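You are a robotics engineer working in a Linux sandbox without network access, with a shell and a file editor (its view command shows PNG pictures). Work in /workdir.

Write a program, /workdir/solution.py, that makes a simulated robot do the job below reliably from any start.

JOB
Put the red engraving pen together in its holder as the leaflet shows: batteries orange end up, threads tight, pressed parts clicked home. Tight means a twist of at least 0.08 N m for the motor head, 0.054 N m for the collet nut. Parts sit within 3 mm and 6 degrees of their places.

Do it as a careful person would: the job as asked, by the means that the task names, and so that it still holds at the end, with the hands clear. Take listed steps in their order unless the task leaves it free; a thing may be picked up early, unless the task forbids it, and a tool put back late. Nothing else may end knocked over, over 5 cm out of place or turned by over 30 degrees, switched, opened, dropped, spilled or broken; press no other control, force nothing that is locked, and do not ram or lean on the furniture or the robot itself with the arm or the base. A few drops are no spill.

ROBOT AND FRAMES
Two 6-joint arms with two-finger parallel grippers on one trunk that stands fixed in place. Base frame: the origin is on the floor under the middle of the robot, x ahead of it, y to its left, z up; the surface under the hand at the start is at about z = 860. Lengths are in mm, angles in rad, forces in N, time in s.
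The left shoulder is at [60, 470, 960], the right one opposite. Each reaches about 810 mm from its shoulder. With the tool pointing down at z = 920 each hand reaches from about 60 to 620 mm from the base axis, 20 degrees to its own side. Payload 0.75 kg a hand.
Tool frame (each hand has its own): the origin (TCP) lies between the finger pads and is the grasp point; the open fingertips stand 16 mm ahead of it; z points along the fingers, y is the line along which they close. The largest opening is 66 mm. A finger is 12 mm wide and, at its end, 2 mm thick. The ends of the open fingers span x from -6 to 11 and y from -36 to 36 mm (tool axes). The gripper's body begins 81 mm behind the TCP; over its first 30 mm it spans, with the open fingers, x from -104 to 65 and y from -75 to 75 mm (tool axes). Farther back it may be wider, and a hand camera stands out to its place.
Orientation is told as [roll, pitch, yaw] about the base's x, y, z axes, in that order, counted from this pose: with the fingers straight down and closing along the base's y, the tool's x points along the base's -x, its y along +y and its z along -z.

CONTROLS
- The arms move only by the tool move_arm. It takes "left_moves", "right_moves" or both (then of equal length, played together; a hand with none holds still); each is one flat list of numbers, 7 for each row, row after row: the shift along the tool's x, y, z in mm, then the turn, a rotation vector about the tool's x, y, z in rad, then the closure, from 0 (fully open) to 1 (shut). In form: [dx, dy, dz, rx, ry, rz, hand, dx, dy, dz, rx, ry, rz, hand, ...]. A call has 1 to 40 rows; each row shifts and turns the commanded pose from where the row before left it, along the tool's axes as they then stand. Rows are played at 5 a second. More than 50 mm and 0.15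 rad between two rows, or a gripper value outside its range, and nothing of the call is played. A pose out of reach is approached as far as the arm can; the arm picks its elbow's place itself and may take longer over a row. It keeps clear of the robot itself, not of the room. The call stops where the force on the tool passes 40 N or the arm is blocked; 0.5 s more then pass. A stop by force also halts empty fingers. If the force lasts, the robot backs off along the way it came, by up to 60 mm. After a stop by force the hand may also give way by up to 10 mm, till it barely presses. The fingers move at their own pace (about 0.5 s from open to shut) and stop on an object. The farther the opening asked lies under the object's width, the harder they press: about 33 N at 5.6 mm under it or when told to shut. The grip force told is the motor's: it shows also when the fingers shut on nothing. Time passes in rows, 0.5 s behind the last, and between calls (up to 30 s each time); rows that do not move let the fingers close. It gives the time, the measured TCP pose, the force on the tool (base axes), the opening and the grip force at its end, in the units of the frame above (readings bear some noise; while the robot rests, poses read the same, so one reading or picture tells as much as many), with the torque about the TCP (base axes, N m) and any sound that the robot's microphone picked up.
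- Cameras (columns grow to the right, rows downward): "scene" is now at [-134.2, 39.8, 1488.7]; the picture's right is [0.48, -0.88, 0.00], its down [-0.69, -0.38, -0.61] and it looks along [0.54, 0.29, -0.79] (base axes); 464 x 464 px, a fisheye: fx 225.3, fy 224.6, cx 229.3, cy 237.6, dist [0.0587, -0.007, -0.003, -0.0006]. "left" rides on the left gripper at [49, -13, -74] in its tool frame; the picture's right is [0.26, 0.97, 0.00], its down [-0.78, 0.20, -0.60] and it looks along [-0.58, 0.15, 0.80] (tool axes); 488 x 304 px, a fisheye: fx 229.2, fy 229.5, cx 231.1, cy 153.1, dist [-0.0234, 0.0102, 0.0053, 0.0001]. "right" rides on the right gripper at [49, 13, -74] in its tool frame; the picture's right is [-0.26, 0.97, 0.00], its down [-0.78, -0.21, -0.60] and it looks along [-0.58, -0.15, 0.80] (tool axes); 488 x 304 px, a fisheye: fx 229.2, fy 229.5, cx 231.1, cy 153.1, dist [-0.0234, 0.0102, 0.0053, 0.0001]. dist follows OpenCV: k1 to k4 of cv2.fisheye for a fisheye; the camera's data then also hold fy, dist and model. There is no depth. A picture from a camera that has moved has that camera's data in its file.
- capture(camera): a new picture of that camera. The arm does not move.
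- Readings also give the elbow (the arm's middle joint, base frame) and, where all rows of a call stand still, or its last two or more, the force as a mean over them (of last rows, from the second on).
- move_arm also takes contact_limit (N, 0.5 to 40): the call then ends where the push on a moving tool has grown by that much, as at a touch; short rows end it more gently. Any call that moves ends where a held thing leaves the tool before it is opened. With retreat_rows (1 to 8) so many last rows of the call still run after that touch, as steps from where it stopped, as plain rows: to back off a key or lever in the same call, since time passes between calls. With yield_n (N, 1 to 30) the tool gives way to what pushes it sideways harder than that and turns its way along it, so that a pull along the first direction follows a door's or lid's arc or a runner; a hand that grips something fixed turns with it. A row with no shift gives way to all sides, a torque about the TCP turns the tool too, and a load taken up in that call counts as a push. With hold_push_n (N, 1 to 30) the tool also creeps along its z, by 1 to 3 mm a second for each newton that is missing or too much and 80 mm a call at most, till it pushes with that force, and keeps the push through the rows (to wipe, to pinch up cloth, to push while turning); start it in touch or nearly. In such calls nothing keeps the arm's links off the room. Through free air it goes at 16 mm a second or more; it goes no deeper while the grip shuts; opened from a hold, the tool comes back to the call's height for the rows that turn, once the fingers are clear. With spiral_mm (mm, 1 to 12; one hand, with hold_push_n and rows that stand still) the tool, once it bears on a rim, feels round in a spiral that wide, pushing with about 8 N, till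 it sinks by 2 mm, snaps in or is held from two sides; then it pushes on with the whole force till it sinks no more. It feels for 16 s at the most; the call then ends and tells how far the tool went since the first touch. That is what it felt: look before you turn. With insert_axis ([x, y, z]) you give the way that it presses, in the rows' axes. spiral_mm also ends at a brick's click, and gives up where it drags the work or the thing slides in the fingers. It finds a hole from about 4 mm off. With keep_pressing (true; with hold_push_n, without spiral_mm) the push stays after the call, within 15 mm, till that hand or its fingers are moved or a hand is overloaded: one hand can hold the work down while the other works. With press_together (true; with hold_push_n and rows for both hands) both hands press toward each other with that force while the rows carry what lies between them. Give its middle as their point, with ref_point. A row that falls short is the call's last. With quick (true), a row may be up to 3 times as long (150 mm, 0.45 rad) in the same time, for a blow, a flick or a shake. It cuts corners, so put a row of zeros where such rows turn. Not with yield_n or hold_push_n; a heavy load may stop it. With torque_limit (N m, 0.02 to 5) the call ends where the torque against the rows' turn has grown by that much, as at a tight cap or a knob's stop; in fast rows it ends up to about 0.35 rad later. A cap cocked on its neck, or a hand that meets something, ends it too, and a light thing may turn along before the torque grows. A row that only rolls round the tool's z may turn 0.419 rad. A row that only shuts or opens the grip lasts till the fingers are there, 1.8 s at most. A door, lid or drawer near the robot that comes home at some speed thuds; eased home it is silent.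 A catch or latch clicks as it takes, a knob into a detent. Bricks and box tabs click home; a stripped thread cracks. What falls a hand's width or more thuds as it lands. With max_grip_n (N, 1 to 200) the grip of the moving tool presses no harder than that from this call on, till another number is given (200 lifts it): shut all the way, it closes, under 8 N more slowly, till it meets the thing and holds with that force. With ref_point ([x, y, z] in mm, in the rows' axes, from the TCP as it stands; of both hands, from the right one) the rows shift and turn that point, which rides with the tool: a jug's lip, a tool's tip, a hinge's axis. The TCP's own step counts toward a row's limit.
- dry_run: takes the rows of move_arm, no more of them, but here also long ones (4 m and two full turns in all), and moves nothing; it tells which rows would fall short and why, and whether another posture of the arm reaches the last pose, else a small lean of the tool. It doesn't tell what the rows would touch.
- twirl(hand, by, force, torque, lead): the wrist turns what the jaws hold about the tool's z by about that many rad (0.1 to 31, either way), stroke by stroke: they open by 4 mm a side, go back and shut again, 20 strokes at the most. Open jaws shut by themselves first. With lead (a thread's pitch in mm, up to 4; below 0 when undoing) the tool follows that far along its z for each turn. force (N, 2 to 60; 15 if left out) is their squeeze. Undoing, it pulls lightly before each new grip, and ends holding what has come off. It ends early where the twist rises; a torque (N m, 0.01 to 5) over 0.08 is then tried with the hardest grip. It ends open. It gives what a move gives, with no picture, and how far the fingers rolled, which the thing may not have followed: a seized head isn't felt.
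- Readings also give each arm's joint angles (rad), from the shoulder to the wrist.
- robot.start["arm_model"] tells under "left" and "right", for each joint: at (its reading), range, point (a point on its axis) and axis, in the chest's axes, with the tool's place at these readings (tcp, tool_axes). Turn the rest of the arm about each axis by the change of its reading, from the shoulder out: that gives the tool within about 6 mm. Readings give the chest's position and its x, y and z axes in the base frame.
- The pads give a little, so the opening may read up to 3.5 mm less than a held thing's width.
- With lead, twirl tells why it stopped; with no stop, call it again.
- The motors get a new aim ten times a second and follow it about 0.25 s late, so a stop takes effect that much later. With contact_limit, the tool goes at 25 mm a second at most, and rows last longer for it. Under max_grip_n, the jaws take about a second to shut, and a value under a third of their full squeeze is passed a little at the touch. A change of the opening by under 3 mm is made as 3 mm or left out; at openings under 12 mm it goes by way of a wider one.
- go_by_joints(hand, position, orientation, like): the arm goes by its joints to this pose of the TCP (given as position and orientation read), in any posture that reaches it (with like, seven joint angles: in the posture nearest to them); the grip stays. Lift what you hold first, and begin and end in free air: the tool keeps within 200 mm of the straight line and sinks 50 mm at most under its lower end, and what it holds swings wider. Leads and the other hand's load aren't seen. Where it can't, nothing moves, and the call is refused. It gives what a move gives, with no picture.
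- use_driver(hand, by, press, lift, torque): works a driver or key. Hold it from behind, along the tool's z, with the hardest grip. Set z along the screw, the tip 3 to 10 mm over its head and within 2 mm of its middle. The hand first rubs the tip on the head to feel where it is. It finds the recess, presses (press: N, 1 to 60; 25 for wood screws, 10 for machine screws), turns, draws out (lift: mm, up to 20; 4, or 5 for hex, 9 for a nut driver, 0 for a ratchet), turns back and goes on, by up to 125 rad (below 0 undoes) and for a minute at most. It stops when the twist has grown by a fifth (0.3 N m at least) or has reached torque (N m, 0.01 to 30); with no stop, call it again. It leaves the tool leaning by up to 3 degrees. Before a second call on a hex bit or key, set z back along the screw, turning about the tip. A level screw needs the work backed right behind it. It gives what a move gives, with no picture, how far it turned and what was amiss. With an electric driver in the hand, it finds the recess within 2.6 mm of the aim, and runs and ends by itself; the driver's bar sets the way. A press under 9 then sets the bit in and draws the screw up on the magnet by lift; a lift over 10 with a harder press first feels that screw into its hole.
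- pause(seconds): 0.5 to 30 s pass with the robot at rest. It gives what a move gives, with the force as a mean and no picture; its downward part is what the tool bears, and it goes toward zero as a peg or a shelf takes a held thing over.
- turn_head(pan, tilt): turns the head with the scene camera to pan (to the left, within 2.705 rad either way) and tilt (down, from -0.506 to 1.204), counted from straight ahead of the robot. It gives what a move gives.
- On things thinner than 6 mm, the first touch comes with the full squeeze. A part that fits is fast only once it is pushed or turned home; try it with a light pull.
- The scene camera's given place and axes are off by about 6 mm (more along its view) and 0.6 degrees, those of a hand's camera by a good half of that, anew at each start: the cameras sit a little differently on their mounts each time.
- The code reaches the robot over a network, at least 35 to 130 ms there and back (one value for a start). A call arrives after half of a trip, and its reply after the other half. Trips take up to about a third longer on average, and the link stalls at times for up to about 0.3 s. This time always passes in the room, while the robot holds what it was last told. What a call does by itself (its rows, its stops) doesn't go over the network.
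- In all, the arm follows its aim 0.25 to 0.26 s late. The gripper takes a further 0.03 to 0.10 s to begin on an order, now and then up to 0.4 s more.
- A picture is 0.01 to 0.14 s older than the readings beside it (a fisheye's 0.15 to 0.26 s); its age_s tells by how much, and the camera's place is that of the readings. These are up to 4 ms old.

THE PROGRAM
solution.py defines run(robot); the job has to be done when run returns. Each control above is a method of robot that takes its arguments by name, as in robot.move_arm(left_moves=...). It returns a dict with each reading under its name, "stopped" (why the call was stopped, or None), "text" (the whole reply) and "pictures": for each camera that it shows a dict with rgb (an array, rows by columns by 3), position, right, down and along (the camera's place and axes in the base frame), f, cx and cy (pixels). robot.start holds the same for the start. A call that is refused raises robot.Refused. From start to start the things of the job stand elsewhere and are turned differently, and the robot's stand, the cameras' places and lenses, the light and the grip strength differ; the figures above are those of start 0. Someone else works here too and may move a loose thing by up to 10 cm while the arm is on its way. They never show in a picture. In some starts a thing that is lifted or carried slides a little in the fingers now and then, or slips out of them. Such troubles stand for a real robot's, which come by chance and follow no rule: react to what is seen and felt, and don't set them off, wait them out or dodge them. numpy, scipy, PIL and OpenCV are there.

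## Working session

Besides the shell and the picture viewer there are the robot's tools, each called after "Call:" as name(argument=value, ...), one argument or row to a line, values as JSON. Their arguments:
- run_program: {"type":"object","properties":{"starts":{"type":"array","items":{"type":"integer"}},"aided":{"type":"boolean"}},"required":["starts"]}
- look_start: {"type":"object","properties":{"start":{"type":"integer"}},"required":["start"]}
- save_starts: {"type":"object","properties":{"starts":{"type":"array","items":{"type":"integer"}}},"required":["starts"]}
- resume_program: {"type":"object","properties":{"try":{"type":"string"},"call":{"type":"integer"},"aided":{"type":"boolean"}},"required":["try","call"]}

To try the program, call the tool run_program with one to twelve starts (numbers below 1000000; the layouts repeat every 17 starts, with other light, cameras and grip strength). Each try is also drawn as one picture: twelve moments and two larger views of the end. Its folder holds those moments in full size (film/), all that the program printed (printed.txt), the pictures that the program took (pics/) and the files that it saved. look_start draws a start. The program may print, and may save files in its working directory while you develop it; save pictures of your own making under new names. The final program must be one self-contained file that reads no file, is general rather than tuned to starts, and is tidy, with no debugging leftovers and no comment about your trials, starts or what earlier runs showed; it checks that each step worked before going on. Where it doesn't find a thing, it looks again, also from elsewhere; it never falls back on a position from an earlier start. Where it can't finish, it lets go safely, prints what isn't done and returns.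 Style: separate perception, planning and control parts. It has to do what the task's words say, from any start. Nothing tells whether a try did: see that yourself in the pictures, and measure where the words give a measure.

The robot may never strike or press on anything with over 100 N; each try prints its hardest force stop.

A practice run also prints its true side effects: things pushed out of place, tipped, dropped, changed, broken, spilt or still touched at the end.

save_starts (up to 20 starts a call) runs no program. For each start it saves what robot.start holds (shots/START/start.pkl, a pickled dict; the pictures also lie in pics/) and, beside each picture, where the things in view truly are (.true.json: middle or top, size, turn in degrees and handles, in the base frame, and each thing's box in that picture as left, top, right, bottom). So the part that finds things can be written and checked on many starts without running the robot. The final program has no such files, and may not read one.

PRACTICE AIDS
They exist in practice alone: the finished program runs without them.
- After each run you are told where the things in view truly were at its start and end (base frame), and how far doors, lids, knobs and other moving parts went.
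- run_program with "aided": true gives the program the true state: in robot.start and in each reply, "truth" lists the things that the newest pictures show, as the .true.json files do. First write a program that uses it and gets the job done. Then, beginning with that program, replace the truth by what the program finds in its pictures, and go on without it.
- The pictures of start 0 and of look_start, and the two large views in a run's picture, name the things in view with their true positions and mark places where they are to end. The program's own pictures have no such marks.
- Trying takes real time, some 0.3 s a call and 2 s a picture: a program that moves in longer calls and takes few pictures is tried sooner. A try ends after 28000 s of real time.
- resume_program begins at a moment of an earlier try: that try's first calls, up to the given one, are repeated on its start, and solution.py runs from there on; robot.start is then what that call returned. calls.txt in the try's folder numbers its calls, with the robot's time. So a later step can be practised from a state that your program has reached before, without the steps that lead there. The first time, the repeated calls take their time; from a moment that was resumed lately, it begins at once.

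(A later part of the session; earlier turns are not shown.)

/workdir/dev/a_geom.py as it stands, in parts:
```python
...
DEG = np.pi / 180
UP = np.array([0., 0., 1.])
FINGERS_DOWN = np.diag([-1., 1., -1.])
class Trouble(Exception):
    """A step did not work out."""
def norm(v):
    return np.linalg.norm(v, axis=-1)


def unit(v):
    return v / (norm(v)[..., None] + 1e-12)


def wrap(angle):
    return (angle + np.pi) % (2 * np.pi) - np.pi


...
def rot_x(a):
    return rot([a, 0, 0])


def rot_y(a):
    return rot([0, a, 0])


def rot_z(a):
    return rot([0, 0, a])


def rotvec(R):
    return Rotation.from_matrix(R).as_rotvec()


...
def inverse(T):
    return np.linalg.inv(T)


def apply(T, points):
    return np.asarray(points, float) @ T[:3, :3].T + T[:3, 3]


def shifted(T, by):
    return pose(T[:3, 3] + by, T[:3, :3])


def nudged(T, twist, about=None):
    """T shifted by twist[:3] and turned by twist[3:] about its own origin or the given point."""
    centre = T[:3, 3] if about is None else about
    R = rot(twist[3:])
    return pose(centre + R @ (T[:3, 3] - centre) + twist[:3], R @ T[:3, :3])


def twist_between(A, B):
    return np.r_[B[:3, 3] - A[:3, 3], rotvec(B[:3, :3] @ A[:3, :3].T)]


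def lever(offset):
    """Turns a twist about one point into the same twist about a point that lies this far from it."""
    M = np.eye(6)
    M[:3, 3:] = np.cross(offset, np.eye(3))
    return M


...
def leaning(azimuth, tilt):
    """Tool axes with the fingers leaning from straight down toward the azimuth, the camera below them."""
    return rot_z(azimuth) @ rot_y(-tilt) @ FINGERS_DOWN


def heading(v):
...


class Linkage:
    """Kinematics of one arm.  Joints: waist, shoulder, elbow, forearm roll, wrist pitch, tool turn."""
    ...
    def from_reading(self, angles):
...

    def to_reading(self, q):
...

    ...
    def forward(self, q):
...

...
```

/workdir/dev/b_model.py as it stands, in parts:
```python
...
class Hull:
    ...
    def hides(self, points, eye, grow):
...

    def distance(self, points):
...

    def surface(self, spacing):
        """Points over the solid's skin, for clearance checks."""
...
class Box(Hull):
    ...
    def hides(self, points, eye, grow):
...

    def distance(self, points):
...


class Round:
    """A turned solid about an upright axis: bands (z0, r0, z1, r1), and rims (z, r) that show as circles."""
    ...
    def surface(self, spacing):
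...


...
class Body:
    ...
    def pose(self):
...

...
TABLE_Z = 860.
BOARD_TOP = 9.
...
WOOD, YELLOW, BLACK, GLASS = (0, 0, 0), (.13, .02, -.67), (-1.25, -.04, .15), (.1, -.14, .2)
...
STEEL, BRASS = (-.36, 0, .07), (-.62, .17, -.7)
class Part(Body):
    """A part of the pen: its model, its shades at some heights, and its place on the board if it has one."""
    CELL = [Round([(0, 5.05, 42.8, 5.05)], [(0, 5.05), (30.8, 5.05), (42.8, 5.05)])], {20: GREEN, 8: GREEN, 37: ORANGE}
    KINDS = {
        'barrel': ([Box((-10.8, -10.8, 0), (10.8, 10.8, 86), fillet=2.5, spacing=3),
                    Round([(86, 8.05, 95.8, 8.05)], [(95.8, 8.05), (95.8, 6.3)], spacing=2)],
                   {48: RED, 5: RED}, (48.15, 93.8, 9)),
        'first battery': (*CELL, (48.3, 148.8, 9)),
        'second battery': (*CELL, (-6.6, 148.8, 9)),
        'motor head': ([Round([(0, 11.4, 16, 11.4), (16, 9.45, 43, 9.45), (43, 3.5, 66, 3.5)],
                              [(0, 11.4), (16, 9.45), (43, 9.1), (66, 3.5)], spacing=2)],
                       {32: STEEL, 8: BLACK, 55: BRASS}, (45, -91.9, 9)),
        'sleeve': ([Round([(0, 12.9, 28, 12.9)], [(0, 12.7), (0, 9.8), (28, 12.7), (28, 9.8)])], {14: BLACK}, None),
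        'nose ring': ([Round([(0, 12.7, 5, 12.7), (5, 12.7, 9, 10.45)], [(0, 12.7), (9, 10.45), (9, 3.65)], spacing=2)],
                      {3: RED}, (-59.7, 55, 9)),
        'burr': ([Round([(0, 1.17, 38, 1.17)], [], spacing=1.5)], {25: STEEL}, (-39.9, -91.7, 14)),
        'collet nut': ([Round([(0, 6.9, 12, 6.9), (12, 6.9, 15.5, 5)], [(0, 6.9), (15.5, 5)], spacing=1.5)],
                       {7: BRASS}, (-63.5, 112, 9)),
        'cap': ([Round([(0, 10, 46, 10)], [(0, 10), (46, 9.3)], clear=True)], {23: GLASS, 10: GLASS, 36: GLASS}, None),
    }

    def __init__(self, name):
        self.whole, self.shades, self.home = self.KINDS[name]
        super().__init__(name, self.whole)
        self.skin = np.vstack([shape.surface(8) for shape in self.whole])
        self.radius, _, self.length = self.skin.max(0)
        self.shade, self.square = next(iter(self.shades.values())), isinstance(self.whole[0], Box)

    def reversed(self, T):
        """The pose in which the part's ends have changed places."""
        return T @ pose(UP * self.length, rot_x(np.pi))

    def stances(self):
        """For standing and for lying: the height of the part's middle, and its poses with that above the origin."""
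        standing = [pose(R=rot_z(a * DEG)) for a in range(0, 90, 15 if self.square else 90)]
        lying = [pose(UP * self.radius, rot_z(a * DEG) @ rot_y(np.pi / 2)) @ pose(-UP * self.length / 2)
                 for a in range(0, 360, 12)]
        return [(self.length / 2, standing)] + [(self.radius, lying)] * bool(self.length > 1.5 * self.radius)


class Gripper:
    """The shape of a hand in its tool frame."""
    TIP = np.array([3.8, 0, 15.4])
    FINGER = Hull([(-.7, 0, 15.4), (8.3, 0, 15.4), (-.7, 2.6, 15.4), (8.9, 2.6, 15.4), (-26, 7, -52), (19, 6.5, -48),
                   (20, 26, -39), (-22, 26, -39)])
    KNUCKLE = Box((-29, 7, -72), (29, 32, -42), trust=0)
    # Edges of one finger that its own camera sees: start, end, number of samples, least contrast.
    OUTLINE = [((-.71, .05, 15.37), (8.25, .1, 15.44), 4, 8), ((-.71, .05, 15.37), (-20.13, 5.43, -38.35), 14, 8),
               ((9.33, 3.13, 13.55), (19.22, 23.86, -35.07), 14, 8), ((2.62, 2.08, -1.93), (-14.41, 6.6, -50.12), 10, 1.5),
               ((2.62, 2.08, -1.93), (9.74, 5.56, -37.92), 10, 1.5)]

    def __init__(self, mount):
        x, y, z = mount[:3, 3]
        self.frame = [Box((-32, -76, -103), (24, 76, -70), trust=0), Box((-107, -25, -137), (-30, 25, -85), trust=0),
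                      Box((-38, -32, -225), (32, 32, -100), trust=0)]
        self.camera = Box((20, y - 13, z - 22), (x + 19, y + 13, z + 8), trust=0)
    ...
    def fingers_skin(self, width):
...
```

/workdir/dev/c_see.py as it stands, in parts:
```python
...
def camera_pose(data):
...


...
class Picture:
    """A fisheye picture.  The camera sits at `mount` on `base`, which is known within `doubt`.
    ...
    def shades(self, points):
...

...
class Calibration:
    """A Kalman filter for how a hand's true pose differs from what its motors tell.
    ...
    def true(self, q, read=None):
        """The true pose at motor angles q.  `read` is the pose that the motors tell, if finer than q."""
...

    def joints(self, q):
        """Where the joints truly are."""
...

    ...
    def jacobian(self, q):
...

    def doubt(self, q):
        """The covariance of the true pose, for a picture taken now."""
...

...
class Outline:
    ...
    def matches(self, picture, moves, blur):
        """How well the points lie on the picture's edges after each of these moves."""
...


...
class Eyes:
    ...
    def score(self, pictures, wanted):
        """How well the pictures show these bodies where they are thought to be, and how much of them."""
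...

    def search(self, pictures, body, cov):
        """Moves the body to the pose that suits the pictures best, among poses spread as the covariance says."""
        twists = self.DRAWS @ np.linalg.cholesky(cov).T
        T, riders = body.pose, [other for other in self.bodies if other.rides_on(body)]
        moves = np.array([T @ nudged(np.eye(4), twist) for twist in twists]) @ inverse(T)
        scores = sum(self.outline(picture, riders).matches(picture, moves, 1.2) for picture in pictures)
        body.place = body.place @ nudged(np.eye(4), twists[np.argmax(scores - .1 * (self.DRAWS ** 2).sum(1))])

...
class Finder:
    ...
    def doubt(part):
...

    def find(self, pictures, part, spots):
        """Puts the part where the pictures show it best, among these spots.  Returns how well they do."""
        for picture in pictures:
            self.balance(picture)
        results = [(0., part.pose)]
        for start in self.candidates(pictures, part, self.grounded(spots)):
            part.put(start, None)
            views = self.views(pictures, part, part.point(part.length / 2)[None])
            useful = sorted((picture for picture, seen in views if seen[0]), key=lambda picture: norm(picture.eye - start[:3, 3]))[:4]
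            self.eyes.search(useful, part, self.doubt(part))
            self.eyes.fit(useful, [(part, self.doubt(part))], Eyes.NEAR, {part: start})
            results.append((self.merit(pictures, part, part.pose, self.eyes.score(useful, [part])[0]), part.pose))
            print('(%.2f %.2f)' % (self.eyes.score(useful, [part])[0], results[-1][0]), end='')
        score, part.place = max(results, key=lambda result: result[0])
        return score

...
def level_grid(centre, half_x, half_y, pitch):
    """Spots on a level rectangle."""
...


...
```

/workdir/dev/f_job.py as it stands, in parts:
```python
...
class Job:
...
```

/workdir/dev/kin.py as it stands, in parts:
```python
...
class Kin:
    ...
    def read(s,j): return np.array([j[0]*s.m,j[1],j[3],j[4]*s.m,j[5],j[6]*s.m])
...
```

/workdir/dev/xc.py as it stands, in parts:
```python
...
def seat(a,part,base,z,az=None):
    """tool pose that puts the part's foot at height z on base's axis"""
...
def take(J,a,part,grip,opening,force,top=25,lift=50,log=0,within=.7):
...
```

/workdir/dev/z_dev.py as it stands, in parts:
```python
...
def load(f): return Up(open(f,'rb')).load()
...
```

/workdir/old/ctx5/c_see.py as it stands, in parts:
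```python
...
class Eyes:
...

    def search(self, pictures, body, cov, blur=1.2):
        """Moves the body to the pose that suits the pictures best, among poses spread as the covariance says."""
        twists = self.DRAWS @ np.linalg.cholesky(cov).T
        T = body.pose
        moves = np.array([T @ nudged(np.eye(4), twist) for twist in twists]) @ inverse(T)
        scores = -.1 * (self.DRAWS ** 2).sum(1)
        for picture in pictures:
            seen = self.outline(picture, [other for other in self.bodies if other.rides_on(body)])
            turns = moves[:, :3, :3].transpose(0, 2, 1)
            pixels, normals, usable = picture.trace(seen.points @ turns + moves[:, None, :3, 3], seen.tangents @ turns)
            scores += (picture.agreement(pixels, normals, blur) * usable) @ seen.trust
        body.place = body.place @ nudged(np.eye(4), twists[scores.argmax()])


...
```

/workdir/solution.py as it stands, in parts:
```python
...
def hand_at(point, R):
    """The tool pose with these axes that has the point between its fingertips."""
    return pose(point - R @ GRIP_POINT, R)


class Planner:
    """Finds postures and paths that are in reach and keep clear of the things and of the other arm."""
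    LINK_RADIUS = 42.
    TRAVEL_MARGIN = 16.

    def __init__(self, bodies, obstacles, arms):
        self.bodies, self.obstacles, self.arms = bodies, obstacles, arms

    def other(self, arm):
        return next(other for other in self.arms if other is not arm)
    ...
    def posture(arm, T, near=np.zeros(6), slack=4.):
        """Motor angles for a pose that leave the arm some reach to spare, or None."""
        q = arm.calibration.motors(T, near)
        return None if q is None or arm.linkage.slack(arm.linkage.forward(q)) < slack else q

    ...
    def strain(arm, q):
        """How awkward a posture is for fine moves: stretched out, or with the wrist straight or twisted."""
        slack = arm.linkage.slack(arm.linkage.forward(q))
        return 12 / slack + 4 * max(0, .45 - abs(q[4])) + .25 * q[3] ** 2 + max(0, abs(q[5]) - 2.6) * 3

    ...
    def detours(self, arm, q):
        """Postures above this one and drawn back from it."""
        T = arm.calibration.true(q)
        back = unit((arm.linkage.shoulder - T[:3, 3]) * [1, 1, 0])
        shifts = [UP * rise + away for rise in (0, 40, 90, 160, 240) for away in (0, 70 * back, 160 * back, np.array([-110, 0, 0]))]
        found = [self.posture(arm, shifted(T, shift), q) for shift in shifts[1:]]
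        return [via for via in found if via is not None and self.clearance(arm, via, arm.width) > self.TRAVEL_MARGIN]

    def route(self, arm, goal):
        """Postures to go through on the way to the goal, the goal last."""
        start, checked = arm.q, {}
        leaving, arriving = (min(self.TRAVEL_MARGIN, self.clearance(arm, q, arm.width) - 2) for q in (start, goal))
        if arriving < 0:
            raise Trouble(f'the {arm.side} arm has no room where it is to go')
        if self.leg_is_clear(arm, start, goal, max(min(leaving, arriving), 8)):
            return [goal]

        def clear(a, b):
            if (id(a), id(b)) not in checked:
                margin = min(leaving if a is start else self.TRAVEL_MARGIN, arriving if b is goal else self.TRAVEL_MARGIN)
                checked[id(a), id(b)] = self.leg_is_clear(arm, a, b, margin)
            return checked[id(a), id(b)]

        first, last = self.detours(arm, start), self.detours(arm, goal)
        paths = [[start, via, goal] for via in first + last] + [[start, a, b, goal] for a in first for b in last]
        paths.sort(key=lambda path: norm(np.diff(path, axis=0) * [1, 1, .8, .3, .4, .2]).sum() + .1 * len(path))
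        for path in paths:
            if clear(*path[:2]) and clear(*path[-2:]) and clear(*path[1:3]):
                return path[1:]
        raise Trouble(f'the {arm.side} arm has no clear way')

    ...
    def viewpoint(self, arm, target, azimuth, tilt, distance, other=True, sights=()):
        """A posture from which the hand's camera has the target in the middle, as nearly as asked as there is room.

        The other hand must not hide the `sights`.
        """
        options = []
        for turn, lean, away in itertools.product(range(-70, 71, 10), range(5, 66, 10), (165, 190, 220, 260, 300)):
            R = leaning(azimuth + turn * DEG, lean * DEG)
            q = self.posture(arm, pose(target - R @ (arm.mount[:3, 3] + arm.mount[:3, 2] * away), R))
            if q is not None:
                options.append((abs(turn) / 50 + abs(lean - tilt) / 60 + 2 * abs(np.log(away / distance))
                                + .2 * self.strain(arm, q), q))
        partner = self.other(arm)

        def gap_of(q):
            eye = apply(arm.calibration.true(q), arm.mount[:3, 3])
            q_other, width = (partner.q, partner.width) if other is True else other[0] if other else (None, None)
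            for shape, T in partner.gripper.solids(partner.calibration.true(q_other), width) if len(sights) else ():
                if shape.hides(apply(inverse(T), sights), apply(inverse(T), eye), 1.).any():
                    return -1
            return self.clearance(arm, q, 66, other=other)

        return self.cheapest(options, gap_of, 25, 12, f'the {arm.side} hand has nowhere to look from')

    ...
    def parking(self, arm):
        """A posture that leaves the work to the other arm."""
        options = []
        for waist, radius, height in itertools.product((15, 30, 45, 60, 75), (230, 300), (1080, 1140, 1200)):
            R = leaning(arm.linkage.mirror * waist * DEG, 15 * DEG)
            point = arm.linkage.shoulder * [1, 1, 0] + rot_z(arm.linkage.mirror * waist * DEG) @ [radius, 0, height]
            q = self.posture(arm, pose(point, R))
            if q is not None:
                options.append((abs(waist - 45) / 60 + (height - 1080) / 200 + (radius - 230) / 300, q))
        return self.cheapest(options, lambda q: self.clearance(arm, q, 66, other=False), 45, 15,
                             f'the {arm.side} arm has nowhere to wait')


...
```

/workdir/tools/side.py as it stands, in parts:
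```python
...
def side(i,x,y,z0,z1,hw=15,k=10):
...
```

```bash
cd /workdir && cp -r dev old/ctx6 && cat > dev/d_plan.py <<'E'
# ======================================================================================================
# Planning
# ======================================================================================================

GRIP_POINT = np.array([3., 0., 13.])
FULL_WIDTH, FULL_SQUEEZE = 66., 200.


class Step(NamedTuple):
    """One step of the leaflet.  The heights are those of the part's foot over the foot of its base."""
    part: str
    base: str
    fastening: str
    top: float          # height at which the part passes over everything
    mouth: float        # height at which it must be true within the play
    rest: float         # height at which it comes to rest or is let go
    seat: float         # height at which it ends
    play: float
    grip: float         # where it is held, over its foot
    opening: float
    width: float        # what the fingers read when they hold it
    squeeze: float = FULL_SQUEEZE


STEPS = [Step('barrel', 'holder', 'slide', 42, 42, 12, 12, .35, 55, 44, 20.6),
         Step('first battery', 'barrel', 'drop', 96, 96, 69, 4, .5, 36, 26, 9.1, 15),
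         Step('second battery', 'barrel', 'drop', 96, 96, 69, 48, .5, 36, 26, 9.1, 15),
         Step('motor head', 'barrel', 'thread', 96, 96, 91, 86, .4, 32, 34, 17.5),
         Step('sleeve', 'motor head', 'slide', 66, 43, 16, 16, .4, 16, 40, 22, 1),
         Step('nose ring', 'motor head', 'snap', 66, 66, 45.8, 44, .35, 6.2, 40, 24.1),
         Step('burr', 'motor head', 'slide', 66, 66, 56, 56, .3, 27, 20, 1.),
         Step('collet nut', 'motor head', 'thread', 94, 94, 56, 53.7, .4, 8, 28, 12.5),
         Step('cap', 'motor head', 'snap', 94, 72, 54.5, 53, .6, 28, 38, 18.5)]


def hand_at(point, R):
    """The tool pose with these axes that has the point between its fingertips."""
    return pose(point - R @ GRIP_POINT, R)


class Planner:
    """Finds postures and paths that are in reach and keep clear of the things and of the other arm."""
    LINK_RADIUS = 42.
    TRAVEL_MARGIN = 16.

    def __init__(self, bodies, obstacles):
        self.bodies, self.obstacles = bodies, obstacles

    @staticmethod
    def link_points(arm, q):
        shoulder, _, elbow, wrist = arm.calibration.joints(q)[:4]
        return np.vstack([np.linspace(shoulder, elbow, 8)[3:], np.linspace(elbow, wrist, 11)[1:]])

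    def skin(self, arm, q, width):
        """Points over the arm and its load, the room that each needs, and how many lie on fingers and load."""
        T = arm.calibration.true(q)
        fine = [arm.gripper.fingers_skin(width)] + [apply(b.place, b.skin) for b in self.bodies if b.carrier is arm]
        fine, frame, links = apply(T, np.vstack(fine)), apply(T, arm.gripper.frame_skin), self.link_points(arm, q)
        room = np.repeat([0, 4, self.LINK_RADIUS], [len(fine), len(frame), len(links)])
        return np.vstack([fine, frame, links]), room, len(fine)

    def gap_to_things(self, arm, q, width, touching=()):
        """The least gap from the arm at q to the things.  Its fingers and load may meet those in `touching`."""
        points, room, fine = self.skin(arm, q, width)
        gaps = [(points[:, 2] - room).min() - TABLE_Z]
        for body in self.bodies + self.obstacles:
            if body.carrier not in (arm, arm.partner):
                first = fine * (body in touching)
                gaps.append((body.distance(points[first:]) - room[first:]).min())
        return min(gaps)

    def gap_to_partner(self, arm, q, width, postures=()):
        """The least gap from the arm at q to the other arm, as that stands and in these postures."""
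        (points, room, _), partner, gaps = self.skin(arm, q, width), arm.partner, []
        for posture in [partner.q, *postures]:
            T = partner.calibration.true(posture)
            solids = partner.gripper.solids(T, partner.width)
            solids += [(shape, T @ b.place) for b in self.bodies if b.carrier is partner for shape in b.shapes]
            links = norm(points[:, None] - self.link_points(partner, posture)).min(1) - self.LINK_RADIUS - 5
            gaps += [links] + [shape.distance(apply(inverse(frame), points)) - 12 for shape, frame in solids]
        return (np.min(gaps, 0) - room).min()

    def clearance(self, arm, q):
        return min(self.gap_to_things(arm, q, arm.width), self.gap_to_partner(arm, q, arm.width))

    @staticmethod
    def posture(arm, T, near=np.zeros(6), slack=4.):
        """Motor angles for a pose that leave the arm some reach to spare, or None."""
        q = arm.calibration.motors(T, near)
        return None if q is None or arm.linkage.slack(arm.linkage.forward(q)) < slack else q

    @staticmethod
    def strain(arm, q):
        """How awkward a posture is for fine moves: stretched out, or with the wrist straight or twisted."""
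        slack = arm.linkage.slack(arm.linkage.forward(q))
        return 12 / slack + 4 * max(0, .45 - abs(q[4])) + .25 * q[3] ** 2 + max(0, abs(q[5]) - 2.6) * 3

    def fine_postures(self, arm, poses):
        """Motor angles for poses that follow each other, all fit for fine moves, or None."""
        found = [np.zeros(6)]
        for T in poses:
            q = self.posture(arm, T, found[-1], 12)
            if q is None or abs(q[4]) < .3 or (len(found) > 1 and np.abs(q - found[-1]).max() > 1):
                return None
            found.append(q)
        return found[1:]

    def shaft(self, arm, T, height):
        """The cost of working straight up and down over a pose, and the postures at both ends, or None."""
        postures = self.fine_postures(arm, [T, shifted(T, UP * height)])
        return postures and (max(self.strain(arm, q) for q in postures), postures)

    def leg_is_clear(self, arm, start, end, margin):
        reach = np.abs(end - start) @ [600, 550, 450, 180, 230, 110] + 1e-6
        done = 0.
        while done < 1:
            gap = self.clearance(arm, start + (end - start) * done)
            if gap < margin:
                return False
            done += max(gap - margin, 10) / reach
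        return True

    def detours(self, arm, q):
        """Postures above this one and drawn back from it."""
        T = arm.calibration.true(q)
        back = unit((arm.linkage.shoulder - T[:3, 3]) * [1, 1, 0])
        shifts = [UP * rise + away for rise in (0, 40, 90, 160, 240)
                  for away in (0, 70 * back, 160 * back, np.array([-110, 0, 0]))]
        found = [self.posture(arm, shifted(T, shift), q) for shift in shifts[1:]]
        return [via for via in found if via is not None and self.clearance(arm, via) > self.TRAVEL_MARGIN]

    def route(self, arm, goal):
        """Postures to go through on the way to the goal, the goal last."""
        start, checked = arm.q, {}
        leaving, arriving = (min(self.TRAVEL_MARGIN, self.clearance(arm, q) - 2) for q in (start, goal))
        if arriving < -3:
            raise Trouble(f'the {arm.side} arm has no room where it is to go')
        if self.leg_is_clear(arm, start, goal, max(min(leaving, arriving), 8)):
            return [goal]

        def clear(a, b):
            if (id(a), id(b)) not in checked:
                margin = min(leaving if a is start else self.TRAVEL_MARGIN, arriving if b is goal else self.TRAVEL_MARGIN)
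                checked[id(a), id(b)] = self.leg_is_clear(arm, a, b, margin)
            return checked[id(a), id(b)]

        first, last = self.detours(arm, start), self.detours(arm, goal)
        paths = [[start, via, goal] for via in first + last] + [[start, a, b, goal] for a in first for b in last]
        paths.sort(key=lambda path: norm(np.diff(path, axis=0) * [1, 1, .8, .3, .4, .2]).sum() + .1 * len(path))
        for path in paths:
            if clear(*path[:2]) and clear(*path[-2:]) and clear(*path[1:3]):
                return path[1:]
        raise Trouble(f'the {arm.side} arm has no clear way')

    @staticmethod
    def cheapest(options, gap_of, wanted, least, complaint):
        """Of (cost, choice) pairs the best, where a gap that falls short of the wanted one costs too."""
        best, lowest = None, np.inf
        for cost, choice in sorted(options, key=lambda option: option[0]):
            if cost >= lowest:
                break
            gap = gap_of(choice)
            cost += 2 * max(0, 1 - (gap - least) / (wanted - least)) ** 2
            if gap >= least and cost < lowest:
                best, lowest = choice, cost
        if best is None:
            raise Trouble(complaint)
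        return best

    def viewpoint(self, arm, target, turn, tilt, distance, postures=()):
        """A posture from which the hand's camera sees the target, as nearly as asked as there is room.

        `turn` counts in degrees from the arm's own direction; `postures` are those that the other arm will take.
        """
        options, toward, partner = [], heading(target - arm.linkage.shoulder), arm.partner
        for aside, lean, away in itertools.product(range(-80, 81, 10), range(5, 66, 10), (135, 165, 190, 220, 260, 300)):
            R = leaning(toward + aside * DEG, lean * DEG)
            q = self.posture(arm, pose(target - R @ (arm.mount[:3, 3] + arm.mount[:3, 2] * away), R))
            if q is not None:
                cost = abs(aside - turn) / 50 + abs(lean - tilt) / 60 + 2 * abs(np.log(away / distance))
                options.append((cost + .2 * self.strain(arm, q), q))

        def gap_of(q):
            eye = apply(arm.calibration.true(q), arm.mount[:3, 3])
            solids = [(shape, body.pose) for body in self.obstacles for shape in body.shapes]
            if any(shape.hides(apply(inverse(T), [target]), apply(inverse(T), eye), -10.)[0] for shape, T in solids):
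                return -1
            gap = self.gap_to_things(arm, q, FULL_WIDTH)
            return min(gap, self.gap_to_partner(arm, q, FULL_WIDTH, postures)) if postures and gap > 12 else gap

        return self.cheapest(options, gap_of, 25, 12, f'the {arm.side} hand has nowhere to look from')

    def grips(self, arm, part, held):
        """The ways to take the part with the tool at `held` in its frame, or that turned about its axis.

        Gives the cost, the turn and the postures of each.
        """
        for spin in part.turns:
            T = part.pose @ pose(R=rot_z(spin)) @ held
            shaft = abs(T[2, 1]) < .3 and T[2, 2] < -.3 and self.shaft(arm, T, 50)
            if shaft:
                aside = (1 - T[:2, 2] @ unit(T[:2, 3] - arm.linkage.shoulder[:2]) / norm(T[:2, 2])) * norm(T[:2, 2])
                yield shaft[0] + 3 * abs(T[2, 1]) + .4 * aside, spin, shaft[1]

    def seats(self, arm, base, part, step, held):
        """The same for bringing the part that is held so to its base."""
        for turn in part.turns:
            T = base.pose @ pose(UP * step.rest, rot_z(turn)) @ held
            aside = abs(wrap(heading(T[:3, 2]) - heading(T[:3, 3] - arm.linkage.shoulder)))
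            shaft = aside < 1.7 and self.shaft(arm, T, step.top - step.rest + 25)
            if shaft:
                yield shaft[0] + aside ** 2, turn, shaft[1]

    def grasp(self, arms, part, step, base, shunned):
        """The best arm for the part, and its tool's pose in the part's frame.

        With a base, the grip must also serve to put the part on it.  Grips like the shunned ones cost more.
        """
        options = []
        for arm, flip, tilt in itertools.product(arms, (0, np.pi), range(25, 96 if base else 156, 10)):
            held = hand_at(UP * step.grip, leaning(0, tilt * DEG) @ rot_z(flip))
            seats = sorted(self.seats(arm, base, part, step, held), key=lambda seat: seat[0]) if base else [(0, 0, [])]
            for (cost, _, placing), (more, spin, picking) in itertools.product(seats[:1], self.grips(arm, part, held)):
                grip = pose(R=rot_z(spin)) @ held
                cost += more + abs(min(tilt, 180 - tilt) - 45) / 40 + flip / 3
                cost += sum(np.exp(-norm(rotvec(part.pose[:3, :3] @ grip[:3, :3] @ R.T)) ** 2 / .3)
                            for who, R in shunned if who is arm)
                options.append((cost, (arm, grip, picking, placing)))

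        def gap_of(choice):
            arm, _, picking, placing = choice
            return min([self.gap_to_things(arm, q, step.opening, [part]) for q in picking]
                       + [self.gap_to_things(arm, q, step.opening, self.bodies) for q in placing])

        return self.cheapest(options, gap_of, 8, -.5, f'no hand can take the {part.name} where it is')[:2]

    def seating(self, arm, part, step, base):
        """The best turn of the held part on its base, and the arm's postures at the foot and the top of its way."""
        options = [(cost, choice) for cost, *choice in self.seats(arm, base, part, step, inverse(part.place))]
        return self.cheapest(options, lambda choice: self.gap_to_things(arm, choice[1][0], arm.width, self.bodies),
                             8, -.5, f'the {part.name} is held so that it cannot be put on')

    def resting_place(self, arm, part, board):
        """Where on the board the held part is best put down, so that it can be taken well from there."""
        held, options = inverse(part.place), []
        spin = pose(R=rot_z(-heading(held[:3, 2])))
        for spot, (height, attitudes) in itertools.product(level_grid((0, 0, BOARD_TOP), 60, 150, 30), part.stances(True)):
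            for attitude in attitudes:
                T = shifted(attitude, apply(board.pose, spot)) @ spin
                shaft = (T @ held)[2, 2] < -.3 and self.shaft(arm, T @ held, 50)
                if shaft:
                    facing = max(-T[:2, 2] @ unit(T[:2, 3] - a.linkage.shoulder[:2]) for a in (arm, arm.partner))
                    options.append((shaft[0] - max(2 * facing, 2.5 * T[2, 2]) + norm(spot[:2]) / 200, (T, shaft[1])))

        def gap_of(choice):
            T, postures = choice
            around = min(b.distance(apply(T, part.skin) + 12 * UP).min() for b in self.bodies if b is not part)
            return min([around - 10] + [self.gap_to_things(arm, q, arm.width + 16, [board]) for q in postures])

        return self.cheapest(options, gap_of, 15, 1, f'there is nowhere to put the {part.name} down')[0]

    def strokes(self, arms, part, step):
        """The best arm to turn the part with, and its tool's axes at the beginning of a stroke and the sweep."""
        point, options = part.point(step.grip), []
        for arm, tilt, sweep, middle in itertools.product(arms, (35, 45, 55, 65), (100, 75), range(-60, 61, 10)):
            azimuths = heading(point - arm.linkage.shoulder) + (middle + np.linspace(.5, -.5, 9) * sweep) * DEG
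            poses = [hand_at(point, leaning(azimuth, tilt * DEG)) for azimuth in azimuths]
            postures = self.fine_postures(arm, [shifted(poses[0], UP * 60)] + poses + [shifted(poses[-1], UP * 60)])
            if postures:
                cost = np.mean([self.strain(arm, q) for q in postures]) + abs(tilt - 45) / 40 + (100 - sweep) / 20
                options.append((cost, (arm, poses[0][:3, :3], sweep * DEG, postures)))

        def gap_of(choice):
            return min(self.gap_to_things(choice[0], q, step.opening, self.bodies) for q in choice[-1])

        return self.cheapest(options, gap_of, 20, 4, f'no hand can turn the {part.name}')[:3]

    def parking(self, arm):
        """A posture that leaves the work to the other arm."""
        options = []
        for waist, radius, height in itertools.product((15, 30, 45, 60, 75), (230, 300), (1080, 1140, 1200)):
            azimuth = arm.linkage.mirror * waist * DEG
            point = arm.linkage.shoulder * [1, 1, 0] + rot_z(azimuth) @ [radius, 0, height]
            q = self.posture(arm, pose(point, leaning(azimuth, 15 * DEG)))
            if q is not None:
                options.append((abs(waist - 45) / 60 + (height - 1080) / 200 + (radius - 230) / 300, q))
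        return self.cheapest(options, lambda q: self.gap_to_things(arm, q, FULL_WIDTH), 45, 15,
                             f'the {arm.side} arm has nowhere to wait')


E
cat > dev/e_ctrl.py <<'E'
# ======================================================================================================
# Control
# ======================================================================================================

class Rig:
    """The robot: makes the calls, keeps both arms' readings up to date and collects what is heard."""

    def __init__(self, robot):
        self.robot, self.heard = robot, ''
        self.arms = left, right = [Arm(self, side, robot.start) for side in ('left', 'right')]
        left.partner, right.partner = right, left

    def call(self, name, **arguments):
        try:
            reply = getattr(self.robot, name)(**arguments)
        except self.robot.Refused as refusal:
            raise Trouble(f'{name} was refused: {refusal}') from None
        self.heard += reply.get('heard') or ''
        for arm in self.arms if 'left_position' in reply else ():
            arm.note(reply)
        return reply


class Arm:
    """One arm.  `pose` is the true pose of its tool, `aim` the pose that its motors were last told.

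    The joints are soft and stick, so the aim has to lead the wanted pose by what weight, friction and
    push take away.  `bias` is a further lead that is learned from the misses where the arm works.
    """
    STIFFNESS = np.array([290., 290., 295., 110., 110., 110.]) * 1e3
    SAG = np.array([.0117, .007, .014])
    FRICTION = np.array([.003, .0085, .0075, .004, .0035, .004])

    def __init__(self, rig, side, start):
        model = start['arm_model'][side]
        self.rig, self.side, self.partner, self.latest = rig, side, None, None
        self.linkage = Linkage(side, np.add(model['point'][1], np.round(start['chest position'])))
        self.calibration = Calibration(self.linkage)
        given = camera_pose(start['pictures'][side])
        self.mount = self.given_mount = inverse(self.linkage.forward(self.linkage.from_reading(model['at']))) @ given
        self.gripper = Gripper(self.mount)
        self.note(start)
        self.aim, self.bias, self.closure = self.read, np.zeros(6), 0.

    def note(self, reply):
        self.q = self.linkage.from_reading(reply[f'{self.side}_joint angles'])
        R = Rotation.from_euler('xyz', reply[f'{self.side}_orientation']).as_matrix() @ FINGERS_DOWN
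        self.read = pose(reply[f'{self.side}_position'], R)
        self.pose = self.calibration.true(self.q, self.read)
        self.width = reply[f'{self.side}_grip_width']

    def picture(self):
        data = self.rig.call('capture', camera=self.side)['pictures'][self.side]
        self.read = camera_pose(data) @ inverse(self.given_mount)
        self.pose = self.calibration.true(self.q, self.read)
        self.latest = Picture(data, self.pose, self.mount, self.calibration.doubt(self.q), self,
                              self.gripper.solids(self.partner.pose, self.partner.width))
        return self.latest

    def learn(self, cov):
        """Takes the fitted pose of the latest picture into the calibration."""
        correction = twist_between(self.calibration.true(self.q, self.read), self.latest.base)
        self.calibration.learn(self.q, correction, cov)
        self.pose = self.calibration.true(self.q, self.read)

    def motors(self, T):
        q = self.calibration.motors(nudged(T, self.bias), self.q)
        if q is None:
            raise Trouble(f'a pose is out of the {self.side} arm\'s reach')
        return q

    def leading(self, q, way=np.zeros(6), push=0.):
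        """The aim that holds the motors at q while they are about to move that way.

        With `push`, the fingertips also press straight down with that force.
        """
        loads, J = self.calibration.loads(q), self.linkage.jacobian(q)
        friction = self.FRICTION * np.r_[1, abs(loads[1, 0]), 1, 1, 1, 1] * np.tanh(8 * unit(way))
        rise = (lever(self.linkage.forward(q)[:3, :3] @ GRIP_POINT) @ J)[2]
        return self.linkage.forward(q - loads @ self.SAG + friction - push * rise / self.STIFFNESS)

    def miss(self, T, point=GRIP_POINT):
        """How far the tool's own point lies from where the pose would have it."""
        return apply(T, point) - apply(self.pose, point)

    def outward(self):
        return unit((self.pose[:3, 3] - self.linkage.shoulder) * [1, 1, 0])

    def swing_to(self, q, splits=2):
        """Goes by the joints to these motor angles, in shorter legs where the robot refuses a long one."""
        told = q - self.calibration.loads(q) @ self.SAG
        aim = self.linkage.forward(told)
        try:
            reply = self.rig.call('go_by_joints', hand=self.side, position=aim[:3, 3].tolist(),
                                  orientation=Rotation.from_matrix(aim[:3, :3] @ FINGERS_DOWN).as_euler('xyz').tolist(),
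                                  like=self.linkage.to_reading(told).tolist())
        except Trouble:
            if not splits:
                raise
            self.swing_to((self.q + q) / 2, splits - 1)
            self.swing_to(q, splits - 1)
        else:
            self.aim, self.bias = aim, np.zeros(6)
            self.check(reply)

    def play(self, aims, still=0, **options):
        """Sends the motors through these aims, one a row unless they lie far apart."""
        rows = []
        for aim in aims:
            twist = twist_between(self.aim, aim)
            parts = int(max(norm(twist[:3]) / 45, norm(twist[3:]) / .14)) + 1
            for _ in range(parts):
                rows += [*twist.reshape(2, 3).dot(self.aim[:3, :3]).ravel() / parts, self.closure]
                self.aim = nudged(self.aim, twist / parts)
        rows += [0, 0, 0, 0, 0, 0, self.closure] * still
        for first in range(0, len(rows), 7 * 40):
            moves = {f'{self.side}_moves': [float(x) for x in rows[first:first + 7 * 40]]}
            self.check(self.rig.call('move_arm', **moves, **options))

    def check(self, reply):
        if reply['stopped'] or 'out of reach' in reply['text']:
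            self.aim, self.bias = self.leading(self.q), np.zeros(6)
            raise Trouble(f'the {self.side} arm stopped short: {reply["stopped"] or "out of reach"}')

    def follow(self, poses, still=0):
        """Moves the tool through these poses, one a row."""
        path = [self.motors(T) for T in [self.pose] + poses]
        ways = np.diff(path, axis=0)
        self.play([self.leading(q, way) for q, way in zip(path, [ways[0], *ways])], still)

    def glide(self, T, pace=6.):
        """Moves the tool straight to a pose."""
        twist = twist_between(self.pose, T)
        rows = int(max(norm(twist[:3]) / pace, norm(twist[3:]) / .06)) + 1
        self.follow([nudged(self.pose, twist * (i + 1) / rows) for i in range(rows)])

    def rise(self, height):
        """Lifts the tool straight up, slowly at first."""
        self.follow([shifted(self.pose, UP * h) for h in height * np.linspace(0, 1, int(height ** .5 * 1.6))[1:] ** 1.5])

    def orbit(self, T, centre, start, end):
        """Swings the tool about an upright axis, between two angles that count from the pose.  Returns the miss."""
        angles = np.linspace(start, end, int(abs(end - start) / (7 * DEG)) + 2)[1:]
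        poses = [nudged(T, np.r_[0, 0, 0, 0, 0, angle], centre) for angle in angles]
        self.follow(poses, 1)
        return self.miss(poses[-1])

    def align(self, T, point, within, room):
        """Brings the tool's own point down to the pose's, keeping within `room` of its upright.

        The joints stick and jump in small moves, so each try takes a run-up, always from the same side.
        """
        aside = np.cross(UP, self.outward()) * room
        for attempt in range(8):
            miss, turn = self.miss(T, point), twist_between(self.pose, T)[3:]
            ease = 1 + attempt / 8
            if norm(miss[:2]) < within * ease and -2.5 < miss[2] < 1.5 and norm(turn) < .8 * DEG * ease:
                return
            if attempt:
                self.bias += lever(-T[:3, :3] @ point) @ np.r_[miss, turn] * max(.35, .8 / attempt ** .5)
            self.follow([shifted(T, aside * a + UP * h) for a, h in
                         ((.5, 9), (1, 15), (.5, 12), (0, 9), (0, 6), (0, 3), (0, 0))], 1)

    def sink(self, T, point=GRIP_POINT, pace=3., force=3.):
        """Lowers the tool's own point to the pose's, till it is there or bears on something.  Returns the height left."""
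        start, top = self.aim, -self.miss(T, point)[2]
        lowest, push = np.inf, 0.
        while True:
            miss, outward = self.miss(T, point), self.outward()
            left = -miss[2]
            lowest, push = (left, 0.) if left < lowest - .7 else (lowest, push + 3)
            if left < .7 or push > force:
                return left
            down = np.clip(left, 1.5, pace)
            if not push:
                start = shifted(start, outward * np.clip(miss @ outward * .5, -.15 * down, .15 * down))
            bearing = twist_between(self.leading(self.q), self.leading(self.q, push=push))
            aim = nudged(shifted(start, UP * (lowest - top - down)), bearing)
            self.play([nudged(self.aim, twist_between(self.aim, aim) / 2), aim])

    def press(self, T, push):
        """Holds the tool toward a pose while it presses down."""
        q = self.motors(T)
        aim = self.leading(q, self.motors(shifted(T, -UP)) - q, push)
        self.play([nudged(self.aim, twist_between(self.aim, aim) / 2), aim], 2)

    def relax(self):
        """Takes all push out of the joints without moving them."""
        self.play([self.leading(self.motors(self.pose))])

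    def set_width(self, width, squeeze=FULL_SQUEEZE):
        """Opens or shuts the fingers, and waits until they are there."""
        closure = 1 - width / FULL_WIDTH
        if closure != self.closure:
            self.closure = closure
            self.play([], 1, max_grip_n=squeeze)


E
python - <<'E'
s=open('dev/b_model.py').read()
s=s.replace("""        'burr': ([Round([(0, 1.17, 38, 1.17)], [], spacing=1.5)], {25: STEEL}, (-39.9, -91.7, 14)),""",
"""        'burr': ([Round([(0, 1.17, 38, 1.17)], [(18.5, 1.17), (21.5, 1.17)], spacing=1.5)],
                 {25: STEEL}, (-39.9, -91.7, 14)),""")
s=s.replace("""        'cap': ([Round([(0, 10, 46, 10)], [(0, 10), (46, 9.3)], clear=True)], {23: GLASS, 10: GLASS, 36: GLASS}, None),""",
"""        'cap': ([Round([(0, 10, 44, 10), (44, 10, 46.3, 8)], [(0, 10), (46.3, 8)], clear=True),
                 Round([(0, 8, 43.6, 8)], [(43.6, 8)], trust=.6, clear=True)], {23: GLASS, 10: GLASS, 36: GLASS}, None),""")
a=s.index("    def __init__(self, name):\n        self.whole"); b=s.index("class Gripper")
s=s[:a]+'''    def __init__(self, name):
        self.whole, self.shades, self.home = self.KINDS[name]
        super().__init__(name, self.whole)
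        self.skin = np.vstack([shape.surface(8) for shape in self.whole])
        self.radius, _, self.length = self.skin.max(0)
        self.shade, self.square = next(iter(self.shades.values())), isinstance(self.whole[0], Box)
        self.turns = np.arange(0, 360, 90 if self.square else 10) * DEG

    @property
    def middle(self):
        return self.point(self.length / 2)

    @property
    def top(self):
        return apply(self.pose, self.skin)[:, 2].max()

    def reversed(self, T):
        """The pose in which the part's ends have changed places."""
        return T @ pose(UP * self.length, rot_x(np.pi))

    def stances(self, placed=False):
        """For standing and for lying: the height of the part's middle, and its poses with that above the origin.

        These are the poses that look different, or with `placed` those in which a hand may set it down.
        """
        turns = range(0, 360, 30) if placed else range(0, 90, 15 if self.square else 90)
        standing = [pose(R=rot_z(a * DEG)) for a in turns]
        lying = [pose(UP * self.radius, rot_z(a * DEG) @ rot_y(np.pi / 2)) @ pose(-UP * self.length / 2)
                 for a in range(0, 360, 30 if placed else 12)]
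        return ([(self.length / 2, standing)] * bool(self.length < 10 * self.radius)
                + [(self.radius, lying)] * bool(placed or self.length > 1.5 * self.radius))


'''+s[b:]
open('dev/b_model.py','w').write(s)
s=open('dev/c_see.py').read()
s=s.replace("            print('(%.2f %.2f)' % (self.eyes.score(useful, [part])[0], results[-1][0]), end='')\n","")
s=s.replace("def search(self, pictures, body, cov):","def search(self, pictures, body, cov, blur=1.2):").replace("matches(picture, moves, 1.2) for","matches(picture, moves, blur) for")
s=s.replace("part.point(part.length / 2)[None]","part.middle[None]")
open('dev/c_see.py','w').write(s)
E
```

```text
(no output)
```

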